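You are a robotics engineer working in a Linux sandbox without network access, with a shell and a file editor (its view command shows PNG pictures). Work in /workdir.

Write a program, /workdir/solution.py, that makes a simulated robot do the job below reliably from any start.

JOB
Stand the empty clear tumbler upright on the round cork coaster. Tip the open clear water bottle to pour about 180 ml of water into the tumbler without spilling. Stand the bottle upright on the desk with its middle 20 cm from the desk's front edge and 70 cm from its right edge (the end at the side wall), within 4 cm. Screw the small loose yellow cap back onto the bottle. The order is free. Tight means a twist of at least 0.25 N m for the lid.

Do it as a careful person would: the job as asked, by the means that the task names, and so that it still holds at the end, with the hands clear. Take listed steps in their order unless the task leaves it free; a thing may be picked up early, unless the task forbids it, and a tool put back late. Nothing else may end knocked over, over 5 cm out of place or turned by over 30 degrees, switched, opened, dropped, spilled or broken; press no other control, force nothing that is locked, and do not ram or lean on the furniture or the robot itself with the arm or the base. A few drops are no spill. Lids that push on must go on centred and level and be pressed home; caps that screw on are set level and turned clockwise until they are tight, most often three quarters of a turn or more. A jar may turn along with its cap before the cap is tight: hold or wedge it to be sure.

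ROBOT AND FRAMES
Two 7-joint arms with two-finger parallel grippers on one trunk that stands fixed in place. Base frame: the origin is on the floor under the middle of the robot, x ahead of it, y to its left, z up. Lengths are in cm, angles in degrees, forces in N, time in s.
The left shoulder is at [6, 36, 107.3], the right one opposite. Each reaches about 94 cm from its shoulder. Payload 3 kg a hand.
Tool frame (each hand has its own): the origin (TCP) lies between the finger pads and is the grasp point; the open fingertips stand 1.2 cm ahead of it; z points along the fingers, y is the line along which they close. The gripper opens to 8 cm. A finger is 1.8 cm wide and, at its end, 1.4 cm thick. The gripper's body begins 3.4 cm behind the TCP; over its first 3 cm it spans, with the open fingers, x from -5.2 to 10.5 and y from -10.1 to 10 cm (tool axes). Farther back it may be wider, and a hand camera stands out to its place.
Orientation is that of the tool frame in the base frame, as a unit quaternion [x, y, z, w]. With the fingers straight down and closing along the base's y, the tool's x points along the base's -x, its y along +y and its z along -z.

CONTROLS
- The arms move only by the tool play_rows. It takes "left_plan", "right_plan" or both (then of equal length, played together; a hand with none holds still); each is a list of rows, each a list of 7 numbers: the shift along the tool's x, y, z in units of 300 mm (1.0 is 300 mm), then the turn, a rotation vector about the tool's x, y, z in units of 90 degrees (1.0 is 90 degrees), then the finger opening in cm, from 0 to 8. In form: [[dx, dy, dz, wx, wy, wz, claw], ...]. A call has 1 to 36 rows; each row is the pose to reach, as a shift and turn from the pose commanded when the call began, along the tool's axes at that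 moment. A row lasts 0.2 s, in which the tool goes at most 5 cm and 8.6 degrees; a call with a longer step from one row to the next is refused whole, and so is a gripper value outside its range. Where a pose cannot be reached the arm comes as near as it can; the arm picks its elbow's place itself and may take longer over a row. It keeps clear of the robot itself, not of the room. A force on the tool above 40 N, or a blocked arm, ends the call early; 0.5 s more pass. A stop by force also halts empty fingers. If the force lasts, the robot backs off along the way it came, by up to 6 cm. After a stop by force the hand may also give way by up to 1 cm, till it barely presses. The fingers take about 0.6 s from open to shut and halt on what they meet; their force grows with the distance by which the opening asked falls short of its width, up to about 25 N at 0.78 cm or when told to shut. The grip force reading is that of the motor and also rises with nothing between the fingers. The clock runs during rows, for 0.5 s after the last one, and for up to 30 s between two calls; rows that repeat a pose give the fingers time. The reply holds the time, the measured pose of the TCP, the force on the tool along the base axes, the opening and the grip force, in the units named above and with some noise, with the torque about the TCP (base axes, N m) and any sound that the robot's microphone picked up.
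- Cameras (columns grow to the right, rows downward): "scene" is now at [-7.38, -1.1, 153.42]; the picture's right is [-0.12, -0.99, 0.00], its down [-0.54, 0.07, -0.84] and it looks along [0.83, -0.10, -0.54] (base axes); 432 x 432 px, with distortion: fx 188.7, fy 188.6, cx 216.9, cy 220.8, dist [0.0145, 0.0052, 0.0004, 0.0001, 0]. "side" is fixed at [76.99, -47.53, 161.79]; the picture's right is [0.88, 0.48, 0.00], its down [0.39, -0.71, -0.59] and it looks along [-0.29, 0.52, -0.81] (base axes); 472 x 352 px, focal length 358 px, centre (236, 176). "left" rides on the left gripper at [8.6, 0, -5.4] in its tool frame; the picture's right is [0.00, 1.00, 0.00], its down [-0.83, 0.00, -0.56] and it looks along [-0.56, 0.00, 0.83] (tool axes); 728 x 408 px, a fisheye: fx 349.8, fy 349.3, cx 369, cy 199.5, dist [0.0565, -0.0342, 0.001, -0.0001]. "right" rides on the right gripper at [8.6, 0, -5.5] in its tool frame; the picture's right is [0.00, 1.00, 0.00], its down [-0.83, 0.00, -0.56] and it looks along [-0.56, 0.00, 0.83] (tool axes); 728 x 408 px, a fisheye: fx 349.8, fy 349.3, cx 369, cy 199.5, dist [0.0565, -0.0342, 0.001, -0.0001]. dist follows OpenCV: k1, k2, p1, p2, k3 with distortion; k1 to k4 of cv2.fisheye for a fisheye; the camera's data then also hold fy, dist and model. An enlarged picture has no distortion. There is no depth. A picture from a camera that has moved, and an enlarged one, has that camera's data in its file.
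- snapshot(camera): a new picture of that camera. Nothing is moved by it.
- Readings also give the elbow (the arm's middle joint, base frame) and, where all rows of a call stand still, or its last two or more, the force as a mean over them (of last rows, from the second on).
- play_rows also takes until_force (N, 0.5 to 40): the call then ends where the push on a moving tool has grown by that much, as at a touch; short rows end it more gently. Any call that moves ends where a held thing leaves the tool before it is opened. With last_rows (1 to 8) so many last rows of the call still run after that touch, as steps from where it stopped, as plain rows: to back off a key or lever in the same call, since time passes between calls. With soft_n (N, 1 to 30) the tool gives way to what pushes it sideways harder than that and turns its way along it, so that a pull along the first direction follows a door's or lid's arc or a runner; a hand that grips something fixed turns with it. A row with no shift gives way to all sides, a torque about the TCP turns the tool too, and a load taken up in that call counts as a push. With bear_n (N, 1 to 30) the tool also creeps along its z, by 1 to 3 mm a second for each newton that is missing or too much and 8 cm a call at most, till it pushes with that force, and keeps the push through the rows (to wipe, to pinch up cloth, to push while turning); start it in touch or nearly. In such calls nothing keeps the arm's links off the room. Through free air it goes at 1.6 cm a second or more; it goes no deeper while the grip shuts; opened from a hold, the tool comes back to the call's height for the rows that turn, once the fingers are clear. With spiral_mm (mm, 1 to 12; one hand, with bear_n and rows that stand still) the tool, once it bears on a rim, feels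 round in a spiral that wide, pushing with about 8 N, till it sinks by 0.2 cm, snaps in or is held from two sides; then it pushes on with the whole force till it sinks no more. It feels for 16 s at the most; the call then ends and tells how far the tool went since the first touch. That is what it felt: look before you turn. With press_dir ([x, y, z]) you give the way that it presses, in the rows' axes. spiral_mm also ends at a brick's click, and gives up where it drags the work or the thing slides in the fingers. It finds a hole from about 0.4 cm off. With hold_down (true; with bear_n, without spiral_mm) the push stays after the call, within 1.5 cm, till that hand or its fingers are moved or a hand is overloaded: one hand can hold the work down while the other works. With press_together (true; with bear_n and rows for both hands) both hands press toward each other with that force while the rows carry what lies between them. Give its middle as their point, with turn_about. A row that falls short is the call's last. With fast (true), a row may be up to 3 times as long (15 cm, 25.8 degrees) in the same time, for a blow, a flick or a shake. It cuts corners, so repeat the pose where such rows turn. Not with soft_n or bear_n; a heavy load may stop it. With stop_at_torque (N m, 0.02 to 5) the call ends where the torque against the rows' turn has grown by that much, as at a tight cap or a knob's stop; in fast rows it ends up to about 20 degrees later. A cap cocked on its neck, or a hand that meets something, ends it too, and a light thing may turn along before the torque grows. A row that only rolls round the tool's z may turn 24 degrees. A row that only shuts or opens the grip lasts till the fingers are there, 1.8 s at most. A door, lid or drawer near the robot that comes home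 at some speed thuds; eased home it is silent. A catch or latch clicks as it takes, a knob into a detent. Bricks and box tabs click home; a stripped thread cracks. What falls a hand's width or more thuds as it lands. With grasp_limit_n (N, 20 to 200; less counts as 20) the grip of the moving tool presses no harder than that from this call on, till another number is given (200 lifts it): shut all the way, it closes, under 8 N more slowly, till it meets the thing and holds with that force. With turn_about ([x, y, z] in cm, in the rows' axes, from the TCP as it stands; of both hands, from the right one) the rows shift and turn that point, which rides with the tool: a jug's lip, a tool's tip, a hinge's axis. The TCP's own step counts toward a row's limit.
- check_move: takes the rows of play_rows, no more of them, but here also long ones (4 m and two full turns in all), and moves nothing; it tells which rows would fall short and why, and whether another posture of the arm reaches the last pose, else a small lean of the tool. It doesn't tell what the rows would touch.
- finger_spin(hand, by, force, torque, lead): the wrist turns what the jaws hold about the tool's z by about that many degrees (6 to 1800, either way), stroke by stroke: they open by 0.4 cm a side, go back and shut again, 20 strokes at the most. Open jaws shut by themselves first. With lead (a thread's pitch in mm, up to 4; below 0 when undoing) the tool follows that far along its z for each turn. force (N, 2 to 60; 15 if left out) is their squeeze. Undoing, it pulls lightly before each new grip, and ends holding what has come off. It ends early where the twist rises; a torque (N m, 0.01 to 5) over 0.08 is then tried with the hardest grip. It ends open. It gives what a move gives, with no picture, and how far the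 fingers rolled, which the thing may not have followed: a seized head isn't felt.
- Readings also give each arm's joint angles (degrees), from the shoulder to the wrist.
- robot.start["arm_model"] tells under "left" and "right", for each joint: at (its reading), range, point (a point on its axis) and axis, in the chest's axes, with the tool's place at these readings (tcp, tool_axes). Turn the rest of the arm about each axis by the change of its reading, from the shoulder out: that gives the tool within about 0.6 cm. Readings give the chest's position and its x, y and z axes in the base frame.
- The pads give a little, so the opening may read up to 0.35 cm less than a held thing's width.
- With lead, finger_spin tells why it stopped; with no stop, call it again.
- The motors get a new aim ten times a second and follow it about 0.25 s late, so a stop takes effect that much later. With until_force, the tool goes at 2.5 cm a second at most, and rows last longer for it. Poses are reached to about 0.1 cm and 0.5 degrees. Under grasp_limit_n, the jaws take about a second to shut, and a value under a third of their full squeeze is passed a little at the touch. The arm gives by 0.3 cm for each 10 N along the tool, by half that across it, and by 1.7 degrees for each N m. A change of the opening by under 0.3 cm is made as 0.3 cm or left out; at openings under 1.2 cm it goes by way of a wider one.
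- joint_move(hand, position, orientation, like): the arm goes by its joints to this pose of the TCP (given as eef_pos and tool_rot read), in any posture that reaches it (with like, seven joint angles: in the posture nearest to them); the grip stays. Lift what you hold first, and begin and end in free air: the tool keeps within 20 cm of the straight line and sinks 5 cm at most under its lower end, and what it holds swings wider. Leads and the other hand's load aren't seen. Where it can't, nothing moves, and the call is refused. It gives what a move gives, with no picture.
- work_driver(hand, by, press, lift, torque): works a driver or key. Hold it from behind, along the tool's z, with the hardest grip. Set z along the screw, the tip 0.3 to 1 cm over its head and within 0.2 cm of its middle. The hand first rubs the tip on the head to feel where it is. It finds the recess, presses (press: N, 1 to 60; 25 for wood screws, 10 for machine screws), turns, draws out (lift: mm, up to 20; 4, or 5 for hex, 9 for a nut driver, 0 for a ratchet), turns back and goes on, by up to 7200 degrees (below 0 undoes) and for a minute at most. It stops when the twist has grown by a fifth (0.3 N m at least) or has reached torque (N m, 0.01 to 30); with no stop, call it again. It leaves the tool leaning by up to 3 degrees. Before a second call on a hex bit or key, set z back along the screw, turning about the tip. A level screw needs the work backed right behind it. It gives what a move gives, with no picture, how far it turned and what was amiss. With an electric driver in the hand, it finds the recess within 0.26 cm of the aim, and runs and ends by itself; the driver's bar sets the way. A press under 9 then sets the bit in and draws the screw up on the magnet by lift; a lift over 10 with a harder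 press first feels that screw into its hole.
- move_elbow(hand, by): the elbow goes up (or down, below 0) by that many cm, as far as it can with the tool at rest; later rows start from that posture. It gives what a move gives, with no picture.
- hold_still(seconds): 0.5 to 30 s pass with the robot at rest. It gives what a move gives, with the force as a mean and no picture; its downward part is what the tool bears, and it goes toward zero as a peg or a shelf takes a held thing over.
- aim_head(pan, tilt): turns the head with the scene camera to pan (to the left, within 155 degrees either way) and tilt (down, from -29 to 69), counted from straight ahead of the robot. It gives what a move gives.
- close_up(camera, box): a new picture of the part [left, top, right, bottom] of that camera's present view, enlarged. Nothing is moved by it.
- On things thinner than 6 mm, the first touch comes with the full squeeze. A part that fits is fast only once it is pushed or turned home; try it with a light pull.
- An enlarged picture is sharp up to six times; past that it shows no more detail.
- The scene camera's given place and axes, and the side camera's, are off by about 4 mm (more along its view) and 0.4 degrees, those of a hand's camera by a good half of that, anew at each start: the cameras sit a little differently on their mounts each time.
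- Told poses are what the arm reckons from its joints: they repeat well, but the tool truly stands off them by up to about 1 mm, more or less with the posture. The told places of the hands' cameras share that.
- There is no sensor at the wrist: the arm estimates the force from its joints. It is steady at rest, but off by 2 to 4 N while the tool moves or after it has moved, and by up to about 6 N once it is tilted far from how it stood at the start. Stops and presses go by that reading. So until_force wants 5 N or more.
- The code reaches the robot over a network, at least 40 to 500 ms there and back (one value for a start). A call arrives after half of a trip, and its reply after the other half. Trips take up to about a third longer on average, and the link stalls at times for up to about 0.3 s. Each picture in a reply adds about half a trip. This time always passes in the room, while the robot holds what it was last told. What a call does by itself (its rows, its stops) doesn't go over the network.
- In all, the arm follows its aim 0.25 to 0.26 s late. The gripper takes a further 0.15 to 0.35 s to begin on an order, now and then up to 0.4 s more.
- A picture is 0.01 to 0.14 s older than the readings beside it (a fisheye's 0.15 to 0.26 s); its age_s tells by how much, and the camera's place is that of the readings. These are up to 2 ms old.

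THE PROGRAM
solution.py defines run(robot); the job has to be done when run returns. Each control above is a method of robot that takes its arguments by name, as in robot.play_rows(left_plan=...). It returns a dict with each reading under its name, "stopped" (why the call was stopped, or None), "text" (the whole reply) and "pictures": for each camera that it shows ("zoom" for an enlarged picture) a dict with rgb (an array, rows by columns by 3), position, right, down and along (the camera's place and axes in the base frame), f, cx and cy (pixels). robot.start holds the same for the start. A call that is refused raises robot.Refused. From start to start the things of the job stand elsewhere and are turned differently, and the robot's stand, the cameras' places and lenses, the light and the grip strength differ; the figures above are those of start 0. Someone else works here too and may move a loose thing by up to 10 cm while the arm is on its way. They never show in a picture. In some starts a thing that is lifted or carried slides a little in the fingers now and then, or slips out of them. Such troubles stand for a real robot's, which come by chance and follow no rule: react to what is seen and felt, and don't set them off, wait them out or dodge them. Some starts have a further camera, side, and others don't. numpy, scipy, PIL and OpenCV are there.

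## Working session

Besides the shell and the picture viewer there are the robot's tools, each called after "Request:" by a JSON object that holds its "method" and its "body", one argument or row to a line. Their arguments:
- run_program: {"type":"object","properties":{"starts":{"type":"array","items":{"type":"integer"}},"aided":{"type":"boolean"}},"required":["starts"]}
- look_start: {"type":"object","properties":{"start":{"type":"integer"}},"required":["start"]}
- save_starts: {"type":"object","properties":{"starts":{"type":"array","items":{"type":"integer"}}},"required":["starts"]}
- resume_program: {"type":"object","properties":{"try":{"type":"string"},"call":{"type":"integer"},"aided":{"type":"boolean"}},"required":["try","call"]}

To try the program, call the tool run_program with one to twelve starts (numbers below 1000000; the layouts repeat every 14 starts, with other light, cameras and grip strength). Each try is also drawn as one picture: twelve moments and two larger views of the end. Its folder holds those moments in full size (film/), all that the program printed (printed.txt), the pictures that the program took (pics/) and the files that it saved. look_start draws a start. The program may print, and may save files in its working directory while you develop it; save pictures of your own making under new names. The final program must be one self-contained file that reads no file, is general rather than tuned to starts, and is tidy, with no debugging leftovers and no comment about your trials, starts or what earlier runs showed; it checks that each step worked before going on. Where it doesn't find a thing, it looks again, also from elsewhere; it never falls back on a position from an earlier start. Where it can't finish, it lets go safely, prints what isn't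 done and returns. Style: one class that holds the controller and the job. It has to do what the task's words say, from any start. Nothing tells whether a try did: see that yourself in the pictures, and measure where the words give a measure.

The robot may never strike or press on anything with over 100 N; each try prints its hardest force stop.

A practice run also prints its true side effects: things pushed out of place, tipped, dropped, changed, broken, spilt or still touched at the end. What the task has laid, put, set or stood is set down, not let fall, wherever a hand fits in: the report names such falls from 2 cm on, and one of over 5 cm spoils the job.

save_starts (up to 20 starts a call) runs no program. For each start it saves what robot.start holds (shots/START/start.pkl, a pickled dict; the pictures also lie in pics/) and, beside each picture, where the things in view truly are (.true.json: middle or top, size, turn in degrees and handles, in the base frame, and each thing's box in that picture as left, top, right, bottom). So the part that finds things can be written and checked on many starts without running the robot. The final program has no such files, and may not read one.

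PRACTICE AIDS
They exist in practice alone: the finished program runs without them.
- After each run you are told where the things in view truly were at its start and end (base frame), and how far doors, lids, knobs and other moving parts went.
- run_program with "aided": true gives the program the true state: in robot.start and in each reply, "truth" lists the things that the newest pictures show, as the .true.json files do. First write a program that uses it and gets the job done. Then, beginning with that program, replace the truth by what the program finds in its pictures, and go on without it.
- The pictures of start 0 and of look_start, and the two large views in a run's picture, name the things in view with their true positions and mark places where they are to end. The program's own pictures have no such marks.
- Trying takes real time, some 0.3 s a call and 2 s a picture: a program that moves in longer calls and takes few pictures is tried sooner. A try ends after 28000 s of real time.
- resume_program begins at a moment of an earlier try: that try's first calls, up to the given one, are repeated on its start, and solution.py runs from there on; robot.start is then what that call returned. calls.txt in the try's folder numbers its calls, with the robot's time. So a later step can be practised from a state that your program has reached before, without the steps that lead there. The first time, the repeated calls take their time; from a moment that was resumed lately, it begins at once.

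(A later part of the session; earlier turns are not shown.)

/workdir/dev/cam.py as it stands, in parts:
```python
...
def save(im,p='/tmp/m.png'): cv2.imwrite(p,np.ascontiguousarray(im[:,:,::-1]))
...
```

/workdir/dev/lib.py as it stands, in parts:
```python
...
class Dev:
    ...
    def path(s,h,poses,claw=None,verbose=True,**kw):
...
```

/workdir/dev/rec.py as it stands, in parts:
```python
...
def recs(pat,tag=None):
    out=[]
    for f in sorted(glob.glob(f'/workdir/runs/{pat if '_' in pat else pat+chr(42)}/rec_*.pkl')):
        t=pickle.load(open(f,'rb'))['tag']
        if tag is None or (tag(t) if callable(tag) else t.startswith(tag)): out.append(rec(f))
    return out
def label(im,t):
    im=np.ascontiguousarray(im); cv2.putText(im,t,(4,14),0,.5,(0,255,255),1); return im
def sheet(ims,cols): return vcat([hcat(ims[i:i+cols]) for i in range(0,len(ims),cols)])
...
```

```bash
cd /workdir; cat src/f_job.py; cat src/g_rest.py
```

```text
    # The steps of the job

    def free_spots(self, xs, ys, gap, apart_from):
        """Points on the desk, xs counted from its front edge, that keep a gap to the given things."""
        spots = [np.array([self.front + x, y, DESK_TOP]) for x in xs for y in ys]
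        return [spot for spot in spots
                if all(apart(spot, self.place[name]) > gap for name in apart_from if name in self.place)]

    def park_cap(self, needed):
        """Lay the cap before the right shoulder, clear of the coaster and of the left arm's work."""
        others = ("tumbler", "coaster", "bottle")
        if self.place["cap"][1] < PARKING_Y + 8 and self.plan_take("right", "cap", level=True)[0] < 3 \
                and apart(self.place["cap"], self.place["coaster"]) > 13:
            return
        spots = self.free_spots((8, 14, 20), PARKING_Y + np.array([4, -2, -8, -14]), 14, others)
        spots = sorted(spots, key=lambda spot: apart(spot, [self.front + 12, PARKING_Y]))[:4]
        if not needed and (not spots or self.plan_take("right", "cap", spots)[0] > 4.5):
            return
        if self.load["left"]:
            self.let_go("left")
            self.rest("left")
        self.take("right", "cap", spots)
        self.lift("right")
        self.carry("right", spots, extra=np.arange(len(spots)) * 0.2)
        self.set_down("right", DESK_TOP)
        self.let_go("right")

    def tumbler_is_placed(self):
        return apart(self.place["tumbler"], self.place["coaster"]) < 1.2

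    def place_tumbler(self):
        if self.tumbler_is_placed():
            return
        if not self.cap_is_tight:
            self.park_cap(needed=False)
        self.look("left")
        self.take("right", "tumbler", [self.place["coaster"] + UP * COASTER_HEIGHT], ignore=("coaster",))
        self.lift("right")
        for _ in range(ATTEMPTS):
            self.look("left")
            spot = self.carry("right", [self.place["coaster"] + UP * COASTER_HEIGHT], ignore=("coaster",))
            self.look("right", "coaster") or self.look("left", "coaster")
            if apart(spot, self.place["coaster"]) < 2.0:
                break
        self.move("right", shifted(self.pose["right"], (self.place["coaster"] - self.foot_of_load("right")) * [1, 1, 0]))
        self.set_down("right", DESK_TOP + COASTER_HEIGHT)
        self.let_go("right")
        if not (self.look("right", "tumbler", "coaster") and self.tumbler_is_placed()):
            raise Setback("the tumbler is not seen in the middle of the coaster")

    def turn_left_hand_level(self):
        """Swing the left wrist over, high above the desk, into the posture for gripping from the side."""
        if self.pose["left"][4] != 0:
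            return
        self.travel("left", np.array([*REST["left"][:3], 0.0, 0.0, 0.0]))
        orientation = Rotation.from_matrix(turn_of(SIDE_GRIP_POSE)).as_quat()
        self.state = self.robot.joint_move(hand="left", position=SIDE_GRIP_POSE[:3].tolist(),
                                           orientation=orientation.tolist(), like=SIDE_GRIP_POSTURE)
        self.pose["left"] = SIDE_GRIP_POSE.copy()
        self.resume_from_reading("left")
        if self.state["stopped"]:
            raise Setback(self.state["stopped"])

    def rest(self, hand):
        """Take a hand up and aside, to where its camera overlooks the desk."""
        self.travel(hand, SIDE_GRIP_POSE if hand == "left" and self.pose[hand][4] != 0 else REST[hand])

    def pouring_pose(self, yaw, way, tilt):
        """The left hand's pose with the bottle tilted toward the tumbler; way 1 tips it to the hand's right."""
        _, foot, axes = self.load["left"]
        forward = heading(yaw - 90 * way)
        lip = foot + axes[:, 2] * BOTTLE_HEIGHT + [0, way * MOUTH_RADIUS, 0]
        pose = pose_with(self.place["tumbler"] - forward * LIP_SHORT, lip, yaw, 90, 180 + way * max(tilt, 55))
        cos, sin, _ = heading(tilt)
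        hanging = max(-foot[0] * cos + BOTTLE_RADIUS * sin, math.hypot(10.2 * sin, 5.3 * cos))
        over_rim = self.place["tumbler"][2] + TUMBLER_HEIGHT + 3.0 - (lip[0] - 3.0) * cos
        pose[2], pose[5] = max(DESK_TOP + CARRY_HEIGHT + hanging, over_rim), 180 + way * tilt
        return pose

    def plan_pour(self):
        """From which side to pour, and the right hand's pose for watching the level meanwhile."""
        sides = list(itertools.product(YAWS["left"], (1, -1)))
        paths = np.array([[self.pouring_pose(*side, tilt) for tilt in (0, 30, 55, 75, 95)] for side in sides])
        cost, tilted = self.rehearse("left", paths, ("tumbler", "coaster"), other_arm=NO_ARM)
        _, upright = self.rehearse("left", paths[:, :1], other_arm=NO_ARM)
        cost += [(way < 0) * 1.5 + abs(yaw - self.pose["left"][3]) / 150 for yaw, way in sides]
        target = self.place["tumbler"] + UP * 6.0
        views = np.array([pose_with(target - reach * (heading(yaw) * math.cos(dip) - UP * math.sin(dip)),
                                    CAMERA_IN_TOOL, yaw, 90 - CAMERA_LEAN - WATCH_DIP + 4)
                          for yaw in range(-30, 150, 10) for reach in (24, 29, 35)
                          for dip in [math.radians(WATCH_DIP)]])
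        eyes = views[:, :3] + turn_of(views) @ CAMERA_IN_TOOL
        sights = eyes[:, None] + (target - eyes)[:, None] * np.linspace(0, 1, 12)[:, None]
        best = (np.inf, None, None)
        for choice in np.argsort(cost)[:5]:
            if cost[choice] < best[0]:
                pouring = self.arm_balls("left", tilted[choice])
                busy = np.vstack([pouring, self.arm_balls("left", upright[choice]), self.arm_balls("left")])
                total = cost[choice] + self.rehearse("right", views[:, None], other_arm=busy)[0]
                blocking = pouring[np.linalg.norm(pouring[:, :3] - target, axis=1) > 9]
                open_by = (np.linalg.norm(sights[:, :, None] - blocking[:, :3], axis=3) - blocking[:, 3]).min(axis=(1, 2))
                total += np.where(open_by < 4.5, np.inf, apart(eyes, target) / 20)
                total += (1 + turn_of(views)[:, :2, 2] @ heading(sides[choice][0] - 90 * sides[choice][1])[:2] / 0.6) / 2
                if total.min() < best[0]:
                    best = (total.min(), sides[choice], views[np.argmin(total)])
        if best[1] is None:
            raise Setback("no pose is found to pour from")
        return best[1:]

    def pour_water(self):
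        if self.poured > POUR_ML - POUR_SLACK:
            return
        self.park_cap(needed=False)
        self.rest("right")
        self.look("right")
        self.turn_left_hand_level()
        self.take("left", "bottle")
        side, view = self.plan_pour()
        self.travel("right", view)
        if not self.look("right", "tumbler") or not self.tumbler_is_placed():
            raise Setback("the tumbler is not seen on the coaster")
        self.lift("left")
        if not self.carry_to("left", self.pouring_pose(*side, 0)):
            raise Setback("there is no way to carry the bottle to the tumbler")
        self.pour(side)
        self.rest("right")
        self.stand_bottle_for_capping()

    def tilt_to(self, side, tilt, rate):
        """Turn the bottle along its pouring path at that many degrees a second."""
        now = (self.pose["left"][5] - 180) * side[1]
        count = min(36, max(1, math.ceil(abs(tilt - now) / rate * 5)))
        poses = np.array([self.pouring_pose(*side, angle) for angle in np.linspace(now, tilt, count + 1)[1:]])
        stopped = self.play("left", poses)
        if stopped:
            raise Setback(stopped)

    def stand_bottle_for_capping(self):
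        """Stand the bottle where both hands reach it well; the left hand keeps hold of it."""
        spots = self.free_spots((6, 10, 14, 18, 22), range(-22, 16, 4), 11.5, ("coaster", "tumbler", "cap"))
        above = [[pose_with(spot + UP * height, [0, 0, 0], 20, 0) for height in (23, 19)] for spot in spots]
        extra = self.rehearse("right", above, other_arm=NO_ARM)[0]
        self.carry("left", spots, extra + apart(np.array(spots), self.foot_of_load("left")) / 30)
        self.set_down("left", DESK_TOP)

    def bottle_is_placed(self):
        return apart(self.place["bottle"], self.goal) < GOAL_TOLERANCE - 0.5

    def place_bottle(self):
        if self.bottle_is_placed():
            return
        if self.load["left"]:
            self.let_go("left")
        self.rest("left")
        offsets = np.vstack([[0, 0, 0]] + [radius * circle(8) for radius in (1.2, 2.4, 3.2)])
        spots = [spot for spot in self.goal + offsets
                 if apart(spot, self.place["coaster"]) > COASTER_RADIUS + BOTTLE_RADIUS + 0.3]
        spots = spots[:1 if apart(self.goal, self.place["tumbler"]) > 9 else 6]
        self.take("right", "bottle", spots)
        self.lift("right")
        self.carry("right", spots, extra=apart(np.array(spots), self.goal), ignore=("coaster",))
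        self.set_down("right", DESK_TOP)
        self.let_go("right")
        if not (self.look("right", "bottle") and self.bottle_is_placed()):
            raise Setback("the bottle is not seen at its place")


    def fit_cap(self):
        if self.cap_is_tight:
            return
        self.park_cap(needed=True)
        if not self.load["left"]:
            self.turn_left_hand_level()
            self.take("left", "bottle")
            self.lift("left")
            self.stand_bottle_for_capping()
        self.set_claw("left", OPENINGS["left", "bottle"])
        self.set_claw("left", 0.0)
        if not self.holds("left"):
            raise Setback("the left hand has lost the bottle")
        self.take("right", "cap", level=True)
        self.lift("right")
        self.bring_cap_over_neck()
        self.seat_cap()
        self.screw_cap()
        self.let_go("right")
        self.cap_is_tight = True

    def bring_cap_over_neck(self):
        """Carry the cap low to the bottle, then up over it, with room for the wrist to turn clockwise."""
        over = self.place["bottle"] + UP * (BOTTLE_HEIGHT + 2.0)
        poses = np.array([pose_with(over, self.load["right"][1], yaw, 0) for yaw in YAWS["right"]])
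        turn = np.array([0, 0, 0, FIRST_TURN, 0, 0])
        cost, _ = self.rehearse("right", [[pose, shifted(pose, -UP * 2.5), shifted(pose, -UP * 2.5) - turn] for pose in poses], ("bottle",))
        pose = poses[np.argmin(cost + np.abs(poses[:, 3] - self.pose["right"][3]) / 200)]
        if not np.isfinite(cost.min()) or not self.try_travel("right", pose, speed=12):
            raise Setback("there is no way to bring the cap over the bottle")
        if not self.holds("right"):
            raise Setback("the cap slipped out")

    def seat_cap(self):
        """Centre the cap over the neck by sight and let it down until it drops over the thread."""
        for _ in range(ATTEMPTS):
            for height in (BOTTLE_HEIGHT + 0.8, BOTTLE_HEIGHT + 0.4):
                self.move("right", shifted(self.pose["right"], UP * height - self.cap_on_bottle()), speed=3)
            self.feel_down("right", self.pose["right"][2] - (height - CAP_SEATED) - 0.3, speed=0.8)
            if self.cap_on_bottle()[2] > CAP_SEATED + 0.3:
                self.play("right", [self.pose["right"]] * 10, bear_n=8, spiral_mm=4)
            if self.cap_on_bottle()[2] < CAP_SEATED + 0.3:
                return
            self.move("right", shifted(self.pose["right"], UP), speed=3)
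        raise Setback("the cap does not drop over the neck")

    def screw_cap(self):
        turn = np.array([0, 0, 0, FIRST_TURN, 0, 0])
        self.play("right", np.linspace(self.pose["right"], self.pose["right"] - turn, 17)[1:], bear_n=5, stop_at_torque=0.3)
        self.cap_on_bottle()
        self.state = self.robot.finger_spin(hand="right", by=720, lead=THREAD_PITCH_MM, torque=TIGHT_TORQUE, force=25)
        print(self.state["text"][-130:].replace("\n", " | "))
        self.resume_from_reading("right")
        self.claw["right"] = OPENINGS["right", "cap"]
        self.cap_on_bottle()

    def free_hands(self):
        """Stand down whatever a hand still holds and take both hands clear."""
        for hand in ("right", "left"):
            if self.load[hand]:
                name = self.load[hand][0]
                if self.holds(hand) and name not in self.place:
                    foot = self.foot_of_load(hand)
                    spots = self.free_spots(range(6, 30, 4), range(-44, 30, 4), 11.0, tuple(OUTLINES))
                    spots = sorted(spots, key=lambda spot: apart(spot, foot))[:12]
                    self.carry(hand, spots, apart(np.array(spots), foot) / 10)
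                    self.set_down(hand, DESK_TOP)
                self.let_go(hand)
            self.rest(hand)

    def open_points(self):
        """What is still to do, as far as was last seen."""
        seen = all(name in self.place for name in ("tumbler", "coaster", "bottle"))
        done = {"stand the tumbler on the coaster": seen and self.tumbler_is_placed(),
                "pour the water": self.poured > POUR_ML - POUR_SLACK,
                "screw the cap on": self.cap_is_tight,
                "stand the bottle at its place": seen and self.bottle_is_placed()}
        return [point for point, is_done in done.items() if not is_done]

    def work(self):
        """Do what is still open; after a setback, begin again with free hands and a new look at the desk."""
        for rounds_left in range(ROUNDS, -1, -1):
            try:
                self.free_hands()
                self.survey()
                if not rounds_left or not self.open_points():
                    break
                for step in (self.place_tumbler, self.pour_water, self.fit_cap, self.place_bottle):
                    step()
            except (Setback, self.robot.Refused) as setback:
                print("Setback:", setback)
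        print("Not done: " + ", ".join(self.open_points()) if self.open_points() else f"Done, with {self.poured:.0f} ml")


def run(robot):
    PouringJob(robot).work()
```

```bash
cd /workdir; cat dev/aided.py; cat dev/fake.py; cat dev/batch.py; cat dev/rec.py; cat dev/evalshots.py; cat dev/cam.py; cat build.py; ls runs; ls /tmp/*.py
```

```text
import sys,pickle,os,time; sys.path[:0]=['/workdir','/workdir/dev']
import numpy as np, job, kin, cam
from job import *
np.set_printoptions(precision=2,suppress=True,linewidth=200)
T0=time.time()
NAMES={'tumbler':'tumbler','coaster':'coaster','bottle':'water bottle','cap':'lid'}
class Recorder:
    """passes calls on; keeps every picture with the truth"""
    def __init__(s,robot): s._r=robot; s.start=robot.start; s.Refused=robot.Refused; s.n=0; s.tag=''; s.truth=kin.things(robot.start); s.job=None
    def __getattr__(s,name):
        f=getattr(s._r,name)
        def call(**k):
            r=f(**k); s.n+=1
            if r.get('stopped') and 'until_force' not in k: print(f"  [{s.n}] t={r['t']:.0f} {name} stopped: {r['stopped'][:150]}")
            if 'sound' in r['text'] or 'heard' in r['text']: print(f"  [{s.n}]",[l for l in r['text'].split('\n') if 'sound' in l or 'heard' in l])
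            if name in('snapshot','close_up'):
                s.seen=kin.things(r); s.truth.update(s.seen); j=s.job
                pic=r['pictures']['zoom' if name=='close_up' else k['camera']]
                ok,enc=cv2.imencode('.png',pic['rgb'][:,:,::-1])
                pickle.dump(dict(pic={**pic,'rgb':None},png=enc,tag=s.tag,camera=k['camera'],truth={n:s.truth.get(v) for n,v in {**NAMES,'desk':'desk'}.items()},seen=[n for n,v in NAMES.items() if v in s.seen],
                    state={a:b for a,b in r.items() if a not in('pictures','truth','text')},pose=j.pose,load=j.load,place=j.place,claw=j.claw),open(f'rec_{s.n:03d}.pkl','wb'))
            return r
        return call
def foot_of(t,name):
    if name=='coaster': return np.array([*t.get('top',t.get('centre'))[:2],DESK_TOP])
    return np.array([*t['centre'][:2],t['foot_top_z'][0]])
class Logged(PouringJob):
    def __init__(s,robot):
        super().__init__(Recorder(robot)); s.robot.job=s
    def note(s,*a): print(f"[{s.robot.n}] t={s.state['t']:.0f} w={time.time()-T0:.0f}",*a)
    def take(s,hand,name,*a,**k):
        super().take(hand,name,*a,**k); s.note('took',hand,name,s.pose[hand],s.state[hand+'_opening'])
    def set_down(s,hand,h):
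        super().set_down(hand,h); s.note('down',hand,s.foot_of_load(hand),s.state[hand+'_opening'])
class Aided(Logged):
    def snap(s,hand,tag):
        s.robot.tag=tag; r=s.robot.snapshot(camera=hand); return r['pictures'][hand]
    def zoom(s,hand,pic,P,half,tag):
        s.robot.tag=tag; return s.robot.close_up(camera=hand,box=[float(v) for v in kin.box(pic,P,half)])['pictures']['zoom']
    def update(s,names):
        for n in names:
            t=s.robot.truth.get(NAMES[n])
            if t and not any(l and l[0]==n and n not in s.place for l in s.load.values()) and not (n=='cap' and s.cap_is_tight):
                f=foot_of(t,n)
                if n in s.place and apart(f,s.place[n])>0.5: s.note('moved',n,s.place[n],'->',f,t.get('tilt'))
                s.place[n]=f
    def survey(s):
        for h in OTHER: s.snap(h,'survey')
        d=s.robot.truth['desk']['top']; s.front=d[0]-42.5; s.goal=np.array([s.front+20,d[1]-12,DESK_TOP]); s.update(NAMES)
        if 'cap' not in s.place and not s.cap_is_tight:
            import fake
            l=min(fake.LAY,key=lambda l:apart(l['bottle'],s.place['bottle'])); s.place['cap']=np.array([*l['cap'],75.])
    def look(s,hand,*names):
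        s.snap(hand,'look '+' '.join(names)); s.update(NAMES); return all(NAMES[n] in s.robot.seen for n in names)
    def search(s,name): raise Setback('not seen '+name)
    def cap_on_bottle(s):
        pic=s.snap('right','neck'); s.zoom('right',pic,s.place['bottle']+UP*21,110,'neckzoom')
        c,b=s.robot.truth['lid'],s.robot.truth['water bottle']
        o=np.array([*c['centre'][:2],c['centre'][2]-.66])-foot_of(b,'bottle'); s.note('cap on bottle',o,c['tilt'],b['tilt']); return o
    def pour(s,side):
        pic=s.snap('right','pourview'); T=s.place['tumbler']+UP*7
        s.zoom('right',pic,T,130,'pour 0')
        s.tilt_to(side,55,15); s.snap('right','lip'); s.zoom('right',pic,T,130,'pour 55')
        for a in (72,77,80,82,84,86,87,88,88.01):
            s.tilt_to(side,a,3 if a<80 else 1); s.zoom('right',pic,T,130,f'pour {a}')
        s.tilt_to(side,70,20); s.zoom('right',pic,T,130,'pour back'); s.tilt_to(side,0,20); s.zoom('right',pic,T,130,'pour end'); s.poured=180
        s.note('poured',side,s.robot.truth['water bottle']['foot_top_z'],s.foot_of_load('left'))
"""kinematic stand-in for the robot, to test the planner offline"""
import sys,pickle,copy,time,json,glob; sys.path[:0]=['/workdir','/workdir/dev']
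import numpy as np, job, kin
from job import *
np.set_printoptions(precision=1,suppress=True,linewidth=200)
START=pickle.load(open('/workdir/shots/0/start.pkl','rb'))
LAY=[]
for s in range(14):
    th={}
    for f in glob.glob(f'/workdir/shots/{s}/pics/*.true.json'):
        for t in json.load(open(f))['things']: th[t['name']]=t.get('centre',t.get('top'))[:2]
    th.setdefault('lid',{2:[74,.7],3:[69,1],4:[69,5.4],5:[69,5.9],6:[69,3],10:[64,8],13:[64,8]}.get(s))
    LAY.append(dict(tumbler=th['tumbler'],coaster=th['coaster'],bottle=th['water bottle'],cap=th['lid'],desk=th['desk']))
class Fake:
    Refused=ValueError
    def __init__(s): s.start=copy.deepcopy({k:v for k,v in START.items() if k!='pictures'}); s.st=dict(s.start); s.t=0; s.calls=0
    def put(s,h,q):
        p,R,_,_=s.job.kinematics(h,q[None]); s.st[h+'_joint angles']=q.tolist(); s.st[h+'_eef_pos']=p[0].tolist(); s.st[h+'_tool_rot']=Rotation.from_matrix(R[0]).as_quat().tolist()
    def play_rows(s,left_plan=None,right_plan=None,**kw):
        h='left' if left_plan else 'right'; rows=np.array(left_plan or right_plan); assert len(rows)<=36
        p=np.array(s.st[h+'_eef_pos']); R=Rotation.from_quat(s.st[h+'_tool_rot']); q=np.array(s.st[h+'_joint angles'])
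        P=p+R.apply(rows[:,:3]*30); RR=R*Rotation.from_rotvec(rows[:,3:6]*90,degrees=True)
        assert np.linalg.norm(np.diff(np.vstack([p,P]),axis=0),axis=1).max()<5.0
        assert np.degrees((Rotation.concatenate([R,RR])[:-1].inv()*RR).magnitude()).max()<8.6
        import warnings; warnings.simplefilter('ignore')
        for a,e in zip(P,RR.as_euler('ZYZ',degrees=True)):
            q=s.job.follow(h,q[None],np.array([[*a,e[0],180-e[1],e[2]]]),3)[0][0]
        s.put(h,q); s.st['stopped']=None; s.t+=len(rows)*.2+.6; s.calls+=1
        s.st[h+'_opening']=rows[-1,6] or s.job.width(h)
        return dict(s.st)
    def joint_move(s,hand,position,orientation,like):
        q=kin.ik(hand,position,Rotation.from_quat(orientation).as_matrix(),.5); s.put(hand,q[np.argmin(np.linalg.norm(q-like,axis=1))]); s.st['stopped']=None; return dict(s.st)
class J(PouringJob):
    def look(s,hand,*names): return True
    def width(s,h): return np.mean(GRIPPED[h,s.taking[h]])
    def take(s,hand,name,*a,**k):
        s.taking[hand]=name; super().take(hand,name,*a,**k); s.log.append(f"{hand[0]}:{name}{s.pose[hand][3:5]}")
    def set_down(s,hand,h):
        super().set_down(hand,h); s.log.append(f"put{s.foot_of_load(hand)[:2]}y{s.pose[hand][3]:.0f}")
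    def plan_pour(s):
        r=super().plan_pour(); s.log.append(f"pour{r[0]} view{r[1][3]:.0f},{apart(r[1],s.place['tumbler']):.0f}"); return r
    def pour(s,side):
        s.tilt_to(side,60,20); s.tilt_to(side,93,20); s.tilt_to(side,0,30); s.poured=180
    def seat_cap(s): s.log.append(f"capyaw{s.pose['right'][3]:.0f}"); s.move('right',shifted(s.pose['right'],-UP*2.6))
    def screw_cap(s): s.move('right',s.pose['right']-[0,0,0,100,0,0])
def trial(lay,verbose=True):
    f=Fake(); j=f.job=J(f); j.taking={}; j.log=[]
    j.front=lay['desk'][0]-42.5; j.goal=np.array([j.front+20,lay['desk'][1]-12,75])
    j.place={k:np.array([*v,75.]) for k,v in lay.items() if k!='desk'}
    t=time.time(); res='ok'
    try:
        j.rest('left'); j.rest('right')
        for st in (j.place_tumbler,j.pour_water,j.fit_cap,j.place_bottle): st()
        j.rest('right')
    except Setback as e: res=f'FAIL {st.__name__}: {e}'
    return f"{res} cpu{time.time()-t:.0f} sim{f.t:.0f} n{f.calls} | "+' '.join(j.log)
if __name__=='__main__':
    for i in map(int,sys.argv[1:]): print(i,trial(LAY[i]),flush=True)
import sys,os; os.environ['OMP_NUM_THREADS']='1'; sys.path[:0]=['/workdir/dev']
from fake import *
from multiprocessing import Pool
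RAD=dict(tumbler=4,coaster=5,bottle=3.2,cap=1.6)
def varied(k):
    r=np.random.default_rng(k); lay=LAY[k%14]
    if k<14: return lay
    while True:
        n=r.choice(list(RAD)); a=r.uniform(0,6.283); p=np.array(lay[n])+r.uniform(5,10)*np.array([np.cos(a),np.sin(a)])
        if p[0]>lay['desk'][0]-42.5+RAD[n]+.5 and all(np.linalg.norm(p-lay[o])>RAD[n]+RAD[o]+1.5 for o in RAD if o!=n): return {**lay,n:p.round(1).tolist()}
def one(k): return k,trial(varied(k))
if __name__=='__main__':
    for a in sys.argv[3:]: exec(a,job.__dict__)
    with Pool(2) as p: res=p.map(one,range(int(sys.argv[1]),int(sys.argv[2])),1)
    bad=[(k,r) for k,r in res if not r.startswith('ok')]
    for k,r in bad: print(k,r[:260],{n:v for n,v in varied(k).items() if v!=LAY[k%14][n]})
    print('failed',len(bad),'of',len(res))
    open('/tmp/batch.txt','w').write('\n'.join(f'{k} {r}' for k,r in res))
import sys,glob,pickle; sys.path[:0]=['/workdir','/workdir/dev']
import numpy as np, cv2
from cam import *
np.set_printoptions(precision=2,suppress=True,linewidth=200)
def rec(f):
    d=pickle.load(open(f,'rb')); d['pic']['rgb']=cv2.imdecode(d['png'],1)[:,:,::-1].copy(); d['file']=f; d['n']=int(f[-7:-4]); return calib(d)
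def recs(pat,tag=None):
    out=[]
    for f in sorted(glob.glob(f'/workdir/runs/{pat if '_' in pat else pat+chr(42)}/rec_*.pkl')):
        t=pickle.load(open(f,'rb'))['tag']
        if tag is None or (tag(t) if callable(tag) else t.startswith(tag)): out.append(rec(f))
    return out
def label(im,t):
    im=np.ascontiguousarray(im); cv2.putText(im,t,(4,14),0,.5,(0,255,255),1); return im
def sheet(ims,cols): return vcat([hcat(ims[i:i+cols]) for i in range(0,len(ims),cols)])
def foot(d,n):
    t=d['truth'][n]
    return np.array([*t.get('top',t.get('centre'))[:2],75. if n=='coaster' else t['foot_top_z'][0]])

_cal={}
def calib(d):
    """corrects the camera place of a record made without calibration"""
    import job
    from scipy.spatial.transform import Rotation
    if d.get('calibrated') or d['camera'] not in ('left','right'): return d
    n=int(d['file'].split('_start')[1].split('/')[0]); h=d['camera']
    if (n,h) not in _cal:
        st=pickle.load(open(f'/workdir/shots/{n}/start.pkl','rb')); R=Rotation.from_quat(st[h+'_tool_rot']).as_matrix(); t=np.array(st[h+'_eef_pos'])
        f,sc=job.locate([st['pictures'][h]],job.CUES['pads'],t,(.9,.9,.9),.08,R.T); _cal[n,h]=R.T@(t-f)
    d['pic']['position']=d['pic']['position']+job.turn_of(d['pose'][h])@_cal[n,h]; d['calibrated']=True; return d
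import sys,json,os; os.environ['OMP_NUM_THREADS']='1'; sys.path.insert(0,'/workdir/dev')
from rec import *
import job,time,fake
from job import *
from multiprocessing import Pool
cv2.setNumThreads(1); np.set_printoptions(precision=2)
def start(n):
    st=pickle.load(open(f'/workdir/shots/{n}/start.pkl','rb')); P=[]; cal=[]
    for h in ('left','right'):
        p=st['pictures'][h]; R=Rotation.from_quat(st[h+'_tool_rot']).as_matrix(); t=np.array(st[h+'_eef_pos'])
        f,s=locate([p],CUES['pads'],t,(.9,.9,.9),.08,R.T); p['position']=p['position']+t-f; P.append(p); cal.append(s)
    lay=dict(fake.LAY[n%14])
    for f in glob.glob(f'/workdir/shots/{n}/pics/*.true.json'):
        for t in json.load(open(f))['things']:
            k={'water bottle':'bottle','lid':'cap'}.get(t['name'],t['name']); lay[k]=t.get('centre',t.get('top'))[:2]
    return P,lay,cal
def two(P,cues,f,front):
    G=np.array([front+23,-10,f[2]])+grid((22,46,0),.5); S=np.array([match(p,cues,G) for p in P]); s=S.sum(0)
    far=apart(G,f)>4; out=[]
    for m in (~far,far):
        c=G[m][np.argsort(-s[m])[:1]][0]; b,_=locate(P,cues,c,(.5,.5,0),.25); out+=[b,np.array([match(p,cues,b[None])[0] for p in P])]
    return out
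def one(a):
    n,name=a; P,lay,cal=start(n); f=np.array([*lay[name],75.]); b,s,fb,fs=two(P,CUES[name],f,lay['desk'][0]-42.5)
    return f"{n:2d} err{(b-f)[:2].round(1)} s{s} false{fs}@{fb[:2].round()}"+(' <<<' if fs.sum()>s.sum()-.15 else ''),s,fs
if __name__=='__main__':
    for name in sys.argv[1:]:
        with Pool(2) as Q: R=Q.map(one,[(n,name) for n in range(40)])
        s=np.array([r[1] for r in R]); fs=np.array([r[2] for r in R])
        print(name,'true best-view',np.sort(s.max(1))[:8],'false best-view',np.sort(fs.max(1))[::-1][:6])
        for r in R:
            if '<<<' in r[0] or r[1].max()<np.sort(s.max(1))[3]: print('  ',r[0])
import numpy as np, cv2, json, pickle
def load(path):
    d=json.load(open(path+'.json')); d['rgb']=cv2.imread(path+'.png')[:,:,::-1].copy(); return d
def project(c,P):
    P=np.asarray(P,float)-np.asarray(c['position'])
    x=P@np.asarray(c['right']); y=P@np.asarray(c['down']); z=P@np.asarray(c['along'])
    f=c['f']; fy=c.get('fy',f); m=c.get('model')
    if m=='fisheye':
        r=np.hypot(x,y)+1e-12; th=np.arctan2(r,z); k=c['dist']; t2=th*th
        s=th*(1+t2*(k[0]+t2*(k[1]+t2*(k[2]+t2*k[3]))))/r
        u,v=x*s,y*s
    else:
        u,v=x/z,y/z
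        if m=='radial':
            k1,k2,p1,p2,k3=c['dist']; r2=u*u+v*v; g=1+r2*(k1+r2*(k2+r2*k3))
            u,v=u*g+2*p1*u*v+p2*(r2+2*u*u), v*g+p1*(r2+2*v*v)+2*p2*u*v
    return np.stack([c['cx']+f*u,c['cy']+fy*v],-1)
def plane(c,o,ex,ey,xs,ys):
    X,Y=np.meshgrid(xs,ys)
    P=np.asarray(o,float)+X[...,None]*np.asarray(ex,float)+Y[...,None]*np.asarray(ey,float)
    uv=project(c,P).astype(np.float32)
    return cv2.remap(c['rgb'],uv[...,0],uv[...,1],cv2.INTER_LINEAR)
def elevation(c,xy,z0,z1,w,res,grid=True):
    d=np.array(xy)-np.asarray(c['position'])[:2]; d/=np.linalg.norm(d)
    xs=np.arange(-w,w,res); zs=np.arange(z1,z0,-res)
    im=plane(c,[*xy,0],[d[1],-d[0],0],[0,0,1],xs,zs).copy()
    if grid:
        for z in range(int(np.ceil(z0)),int(z1)+1):
            r=int(round((z1-z)/res)); cv2.line(im,(0,r),(12,r),(0,255,255),1); cv2.putText(im,str(z),(14,r+4),0,.4,(0,255,255),1); cv2.line(im,(im.shape[1]-12,r),(im.shape[1],r),(0,255,255),1)
        for x in range(-int(w),int(w)+1):
            r=int(round((x+w)/res)); cv2.line(im,(r,0),(r,12),(0,255,255),1)
    return im
def save(im,p='/tmp/m.png'): cv2.imwrite(p,np.ascontiguousarray(im[:,:,::-1]))
def hcat(ims):
    h=max(i.shape[0] for i in ims); return np.hstack([np.pad(i,((0,h-i.shape[0]),(0,0),(0,0))) for i in ims])
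def vcat(ims):
    w=max(i.shape[1] for i in ims); return np.vstack([np.pad(i,((0,0),(0,w-i.shape[1]),(0,0))) for i in ims])
import glob
open('/workdir/job.py','w').write(''.join(open(f).read() for f in sorted(glob.glob('/workdir/src/*.py'))))
002_start0
003_start0
004_start0
005_start0
006_start0
007_start0
008_start0
009_start0
010_start3
011_start0
012_start0
013_start0
014_start0
015_start1
015_start13
015_start2
015_start9
016_start2
017_start1
018_start1
019_start1
/tmp/d.py
/tmp/flow.py
/tmp/v.py
```

```bash
cd /workdir; cat /tmp/flow.py; echo ------; cat /tmp/d.py; echo -----; cat /tmp/v.py; ls runs/015_start1 | head -80; python -c "
import sys; sys.path.insert(0,'dev')
from rec import *
for d in recs('015_start1'): print(d['n'],d['camera'],d['tag'],d['pic']['rgb'].shape,d['seen'],d['pose'][d['camera']].round())
"
```

```text
import sys; sys.path.insert(0,'/workdir/dev')
from rec import *
from job import *
from scipy.optimize import least_squares
L=np.arange(1.75,8.6,.03); TI=np.arange(45,100,.25); CA=np.array([bottle_capacity(t) for t in TI])
runs=[]
for run in ('014_start0','015_start1','015_start13','015_start2','015_start9'):
    T={int(l.split()[0]):float(l.split()[1]) for l in open(f'/workdir/runs/{run}/calls.txt')}
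    D=[]
    for d in recs(run,lambda t:t.startswith('pour ') and t[5] in '678'):
        s=match(d['pic'],CUES['water'],foot(d,'tumbler')+L[:,None]*UP); v=tumbler_volume(L[s.argmax()]) if s.max()>.15 else np.nan
        D.append((T[d['n']-2],T[d['n']-1],T[d['n']],float(d['tag'][5:]),v))
    runs.append(np.array(D)); print(run,[(round(a[2]-D[0][2],1),a[3],round(a[4]) if a[4]==a[4] else None) for a in D])
def sim(D,V,k,v0,e):
    ts=np.arange(D[0,1],D[-1,2],.02); tt=np.ravel(np.c_[D[:,0]+.25,D[:,1]-.25]); aa=np.ravel(np.c_[np.r_[D[0,3],D[:-1,3]],D[:,3]])
    c=np.interp(np.interp(ts,tt,aa),TI,CA); p=0; out=[]
    for x in c: p+=.02*k*(max(V-p-x-v0,0)/20)**e; out.append(p)
    return np.interp(D[:,2]-.45,ts,out)
def res(x): return np.concatenate([np.nan_to_num(sim(D,V,x[0],0,x[1])-D[:,4]) for D,V in zip(runs,x[2:])])
r=least_squares(res,[5,1.5,340,335,390,290,335]); print(r.x,np.abs(r.fun).max(),r.fun.std())
------
import sys; sys.path[:0]=['/workdir/dev']
from fake import *
pose=SIDE_GRIP_POSE
q=kin.ik('left',pose[:3],turn_of(pose),4)
q=q[(q[:,4]>0)&(q[:,3]>27)]
_,_,E,W,*_=kin.fk('left',q)
for a,e in sorted(zip(q,E),key=lambda t:-t[1][2])[:40]: print('   ',a,e,round(kin.margin(a)))
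-----
import sys; sys.path.insert(0,'/workdir/dev')
from evalshots import *
from scipy import ndimage
def bare(p):
    y,g,d=(channel(p,n) for n in ('yellow','green','dark')); w=channel(p,'wood')>0
    return np.float32((y>.68*np.median(y[w]))&w&(d<np.median(d[w])+.7))
ims=[]
sets=[([d['pic'] for d in R],R[0]['truth']['desk']['top'][0]-42.5) for R in [recs(run,'survey')[:2] for run in ('014_start0','015_start1','015_start13','015_start2','015_start9')]]
sets+=[(P,lay['desk'][0]-42.5) for P,lay,_ in map(start,(3,4,5,6,7,21,25,32,39))]
for P,front in sets:
    xs=front+np.arange(1,50,1.);ys=np.arange(-75,60,1.); out=[]
    V=np.stack(np.meshgrid(xs,ys,[78,81],indexing='ij'),-1)
    W=np.array([sample(bare(p),project(p,V.reshape(-1,2,3))).reshape(V.shape[:3]) for p in P])
    taken=(~(W>.5).any(0)&np.isfinite(W).any(0))
    top=plane(P[1],[0,0,75],[0,1,0],[1,0,0],np.arange(-75,60,1/3),front+np.arange(1,50,1/3)).copy()
    for k,c in ((0,0),(1,2)):
        m=cv2.resize(taken[...,k].astype(np.uint8),top.shape[1::-1],interpolation=0)>0; top[m,c]=255
    ims.append(top)
save(sheet(ims,3))
calls.txt
film
film.png
pics
printed.txt
rec_003.pkl
rec_004.pkl
rec_007.pkl
rec_009.pkl
rec_021.pkl
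rec_024.pkl
rec_026.pkl
rec_031.pkl
rec_033.pkl
rec_040.pkl
rec_042.pkl
rec_047.pkl
rec_049.pkl
rec_054.pkl
rec_059.pkl
rec_060.pkl
rec_062.pkl
rec_063.pkl
rec_065.pkl
rec_067.pkl
rec_069.pkl
rec_071.pkl
rec_073.pkl
rec_075.pkl
rec_077.pkl
rec_079.pkl
rec_081.pkl
rec_083.pkl
rec_085.pkl
rec_095.pkl
rec_097.pkl
rec_104.pkl
rec_105.pkl
rec_107.pkl
rec_108.pkl
rec_111.pkl
rec_112.pkl
rec_113.pkl
rec_114.pkl
rec_116.pkl
rec_117.pkl
rec_119.pkl
rec_120.pkl
rec_131.pkl
rec_133.pkl
rec_143.pkl
rec_147.pkl
rec_148.pkl
rec_151.pkl
rec_153.pkl
rec_161.pkl
rec_162.pkl
rec_165.pkl
rec_167.pkl
rec_175.pkl
rec_176.pkl
rec_179.pkl
rec_181.pkl
rec_189.pkl
rec_190.pkl
rec_193.pkl
rec_195.pkl
rec_203.pkl
rec_204.pkl
rec_207.pkl
rec_209.pkl
rec_217.pkl
rec_218.pkl
rec_221.pkl
rec_223.pkl
rec_231.pkl
rec_232.pkl
rec_235.pkl
rec_237.pkl
rec_245.pkl
3 left survey (408, 728, 3) ['tumbler', 'coaster', 'bottle'] [ 60.  30. 120. -15.   0.   0.]
4 right survey (408, 728, 3) ['tumbler', 'coaster', 'bottle'] [ 60. -24. 118.  15.   0.   0.]
7 right look cap (408, 728, 3) ['tumbler', 'coaster', 'bottle', 'cap'] [69.  2. 86. 10.  0.  0.]
9 right look cap (408, 728, 3) ['tumbler', 'coaster', 'bottle', 'cap'] [69.  2. 79. 10.  0.  0.]
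21 left look  (408, 728, 3) ['tumbler', 'coaster', 'bottle', 'cap'] [ 60.  30. 120. -15.   0.   0.]
24 right look tumbler (408, 728, 3) ['tumbler', 'coaster', 'bottle', 'cap'] [ 77. -18.  95.  20.   0.   0.]
26 right look tumbler (408, 728, 3) ['tumbler', 'coaster', 'bottle', 'cap'] [ 77. -18.  87.  20.   0.   0.]
31 left look  (408, 728, 3) ['tumbler', 'coaster', 'bottle', 'cap'] [ 60.  30. 120. -15.   0.   0.]
33 right look coaster (408, 728, 3) ['tumbler', 'coaster', 'bottle'] [62. 17. 85. 20.  0.  0.]
40 right look tumbler coaster (408, 728, 3) ['tumbler', 'coaster', 'bottle'] [63. 17. 96. 20.  0.  0.]
42 right look  (408, 728, 3) ['tumbler', 'coaster', 'bottle'] [ 60. -24. 118.  15.   0.   0.]
47 left look bottle (408, 728, 3) ['tumbler', 'coaster', 'bottle'] [ 80.  23.  95. -90.  90. 180.]
49 left look bottle (408, 728, 3) ['tumbler', 'coaster', 'bottle'] [ 80.  17.  83. -90.  90. 180.]
54 right look tumbler (408, 728, 3) ['tumbler', 'coaster', 'bottle', 'cap'] [57.  3. 91. 60. 40.  0.]
59 right pourview (408, 728, 3) ['tumbler', 'coaster', 'bottle', 'cap'] [57.  3. 91. 60. 40.  0.]
60 right pour 0 (728, 728, 3) ['tumbler', 'coaster', 'bottle', 'cap'] [57.  3. 91. 60. 40.  0.]
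62 right lip (408, 728, 3) ['tumbler', 'coaster', 'bottle', 'cap'] [57.  3. 91. 60. 40.  0.]
63 right pour 55 (728, 728, 3) ['tumbler', 'coaster', 'bottle', 'cap'] [57.  3. 91. 60. 40.  0.]
65 right pour 72 (728, 728, 3) ['tumbler', 'coaster', 'bottle', 'cap'] [57.  3. 91. 60. 40.  0.]
67 right pour 77 (728, 728, 3) ['tumbler', 'coaster', 'bottle', 'cap'] [57.  3. 91. 60. 40.  0.]
69 right pour 80 (728, 728, 3) ['tumbler', 'coaster', 'bottle', 'cap'] [57.  3. 91. 60. 40.  0.]
71 right pour 82 (728, 728, 3) ['tumbler', 'coaster', 'bottle', 'cap'] [57.  3. 91. 60. 40.  0.]
73 right pour 84 (728, 728, 3) ['tumbler', 'coaster', 'bottle', 'cap'] [57.  3. 91. 60. 40.  0.]
75 right pour 86 (728, 728, 3) ['tumbler', 'coaster', 'bottle', 'cap'] [57.  3. 91. 60. 40.  0.]
77 right pour 87 (728, 728, 3) ['tumbler', 'coaster', 'bottle', 'cap'] [57.  3. 91. 60. 40.  0.]
79 right pour 88 (728, 728, 3) ['tumbler', 'coaster', 'bottle', 'cap'] [57.  3. 91. 60. 40.  0.]
81 right pour 88.01 (728, 728, 3) ['tumbler', 'coaster', 'bottle', 'cap'] [57.  3. 91. 60. 40.  0.]
83 right pour back (728, 728, 3) ['tumbler', 'coaster', 'bottle', 'cap'] [57.  3. 91. 60. 40.  0.]
85 right pour end (728, 728, 3) ['tumbler', 'coaster', 'bottle', 'cap'] [57.  3. 91. 60. 40.  0.]
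95 right look cap (408, 728, 3) ['tumbler', 'coaster', 'bottle', 'cap'] [ 72. -36.  86.  10.   0.   0.]
97 right look cap (408, 728, 3) ['tumbler', 'coaster', 'bottle', 'cap'] [ 72. -36.  79.  10.   0.   0.]
104 right neck (408, 728, 3) ['tumbler', 'coaster', 'bottle', 'cap'] [ 64.  -6. 100.  30.   0.   0.]
105 right neckzoom (728, 728, 3) ['tumbler', 'coaster', 'bottle', 'cap'] [ 64.  -6. 100.  30.   0.   0.]
107 right neck (408, 728, 3) ['tumbler', 'coaster', 'bottle', 'cap'] [64. -6. 98. 30.  0.  0.]
108 right neckzoom (728, 728, 3) ['tumbler', 'coaster', 'bottle', 'cap'] [64. -6. 98. 30.  0.  0.]
111 right neck (408, 728, 3) ['tumbler', 'coaster', 'bottle', 'cap'] [64. -6. 97. 30.  0.  0.]
112 right neckzoom (728, 728, 3) ['tumbler', 'coaster', 'bottle', 'cap'] [64. -6. 97. 30.  0.  0.]
113 right neck (408, 728, 3) ['tumbler', 'coaster', 'bottle', 'cap'] [64. -6. 97. 30.  0.  0.]
114 right neckzoom (728, 728, 3) ['tumbler', 'coaster', 'bottle', 'cap'] [64. -6. 97. 30.  0.  0.]
116 right neck (408, 728, 3) ['tumbler', 'coaster', 'bottle', 'cap'] [ 64.  -6.  97. -70.   0.   0.]
117 right neckzoom (728, 728, 3) ['tumbler', 'coaster', 'bottle', 'cap'] [ 64.  -6.  97. -70.   0.   0.]
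119 right neck (408, 728, 3) ['tumbler', 'coaster', 'bottle', 'cap'] [64. -6. 97. -1.  0.  0.]
120 right neckzoom (728, 728, 3) ['tumbler', 'coaster', 'bottle', 'cap'] [64. -6. 97. -1.  0.  0.]
131 right look bottle (408, 728, 3) ['tumbler', 'coaster', 'bottle', 'cap'] [ 64.  -6. 109.   0.   0.   0.]
133 right look bottle (408, 728, 3) ['tumbler', 'coaster', 'bottle', 'cap'] [ 64.  -6. 100.   0.   0.   0.]
143 right look bottle (408, 728, 3) ['tumbler', 'coaster', 'bottle', 'cap'] [ 78. -14. 109.   0.   0.   0.]
147 left survey (408, 728, 3) ['tumbler', 'coaster', 'bottle'] [ 66.  34. 116. -45.  90. 180.]
148 right survey (408, 728, 3) ['tumbler', 'coaster', 'bottle'] [ 60. -24. 118.  15.   0.   0.]
151 right look bottle (408, 728, 3) ['tumbler', 'coaster', 'bottle', 'cap'] [ 70. -33. 108.  10.   0.   0.]
153 right look bottle (408, 728, 3) ['tumbler', 'coaster', 'bottle', 'cap'] [ 70. -33.  99.  10.   0.   0.]
161 left survey (408, 728, 3) ['tumbler', 'coaster', 'bottle'] [ 66.  34. 116. -45.  90. 180.]
162 right survey (408, 728, 3) ['tumbler', 'coaster', 'bottle'] [ 60. -24. 118.  15.   0.   0.]
165 right look bottle (408, 728, 3) ['tumbler', 'coaster', 'bottle', 'cap'] [ 70. -33. 108.  10.   0.   0.]
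167 right look bottle (408, 728, 3) ['tumbler', 'coaster', 'bottle', 'cap'] [ 70. -33.  99.  10.   0.   0.]
175 left survey (408, 728, 3) ['tumbler', 'coaster', 'bottle'] [ 66.  34. 116. -45.  90. 180.]
176 right survey (408, 728, 3) ['tumbler', 'coaster', 'bottle'] [ 60. -24. 118.  15.   0.   0.]
179 right look bottle (408, 728, 3) ['tumbler', 'coaster', 'bottle', 'cap'] [ 70. -33. 108.  10.   0.   0.]
181 right look bottle (408, 728, 3) ['tumbler', 'coaster', 'bottle', 'cap'] [ 70. -33.  99.  10.   0.   0.]
189 left survey (408, 728, 3) ['tumbler', 'coaster', 'bottle'] [ 66.  34. 116. -45.  90. 180.]
190 right survey (408, 728, 3) ['tumbler', 'coaster', 'bottle'] [ 60. -24. 118.  15.   0.   0.]
193 right look bottle (408, 728, 3) ['tumbler', 'coaster', 'bottle', 'cap'] [ 70. -33. 108.  10.   0.   0.]
195 right look bottle (408, 728, 3) ['tumbler', 'coaster', 'bottle', 'cap'] [ 70. -33.  99.  10.   0.   0.]
203 left survey (408, 728, 3) ['tumbler', 'coaster', 'bottle'] [ 66.  34. 116. -45.  90. 180.]
204 right survey (408, 728, 3) ['tumbler', 'coaster', 'bottle'] [ 60. -24. 118.  15.   0.   0.]
207 right look bottle (408, 728, 3) ['tumbler', 'coaster', 'bottle', 'cap'] [ 70. -33. 108.  10.   0.   0.]
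209 right look bottle (408, 728, 3) ['tumbler', 'coaster', 'bottle', 'cap'] [ 70. -33.  99.  10.   0.   0.]
217 left survey (408, 728, 3) ['tumbler', 'coaster', 'bottle'] [ 66.  34. 116. -45.  90. 180.]
218 right survey (408, 728, 3) ['tumbler', 'coaster', 'bottle'] [ 60. -24. 118.  15.   0.   0.]
221 right look bottle (408, 728, 3) ['tumbler', 'coaster', 'bottle', 'cap'] [ 70. -33. 108.  10.   0.   0.]
223 right look bottle (408, 728, 3) ['tumbler', 'coaster', 'bottle', 'cap'] [ 70. -33.  99.  10.   0.   0.]
231 left survey (408, 728, 3) ['tumbler', 'coaster', 'bottle'] [ 66.  34. 116. -45.  90. 180.]
232 right survey (408, 728, 3) ['tumbler', 'coaster', 'bottle'] [ 60. -24. 118.  15.   0.   0.]
235 right look bottle (408, 728, 3) ['tumbler', 'coaster', 'bottle', 'cap'] [ 70. -33. 108.  10.   0.   0.]
237 right look bottle (408, 728, 3) ['tumbler', 'coaster', 'bottle', 'cap'] [ 70. -33.  99.  10.   0.   0.]
245 left survey (408, 728, 3) ['tumbler', 'coaster', 'bottle'] [ 66.  34. 116. -45.  90. 180.]
246 right survey (408, 728, 3) ['tumbler', 'coaster', 'bottle'] [ 60. -24. 118.  15.   0.   0.]
```

```bash
cd /workdir; python -c "
import sys; sys.path.insert(0,'dev')
from rec import *
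R=recs('015_start1','survey')[:2]+recs('015_start9','survey')[:2]
save(sheet([label(d['pic']['rgb'],d['file'][14:]+d['camera']) for d in R],2))
"
```

```text
(no output)
```

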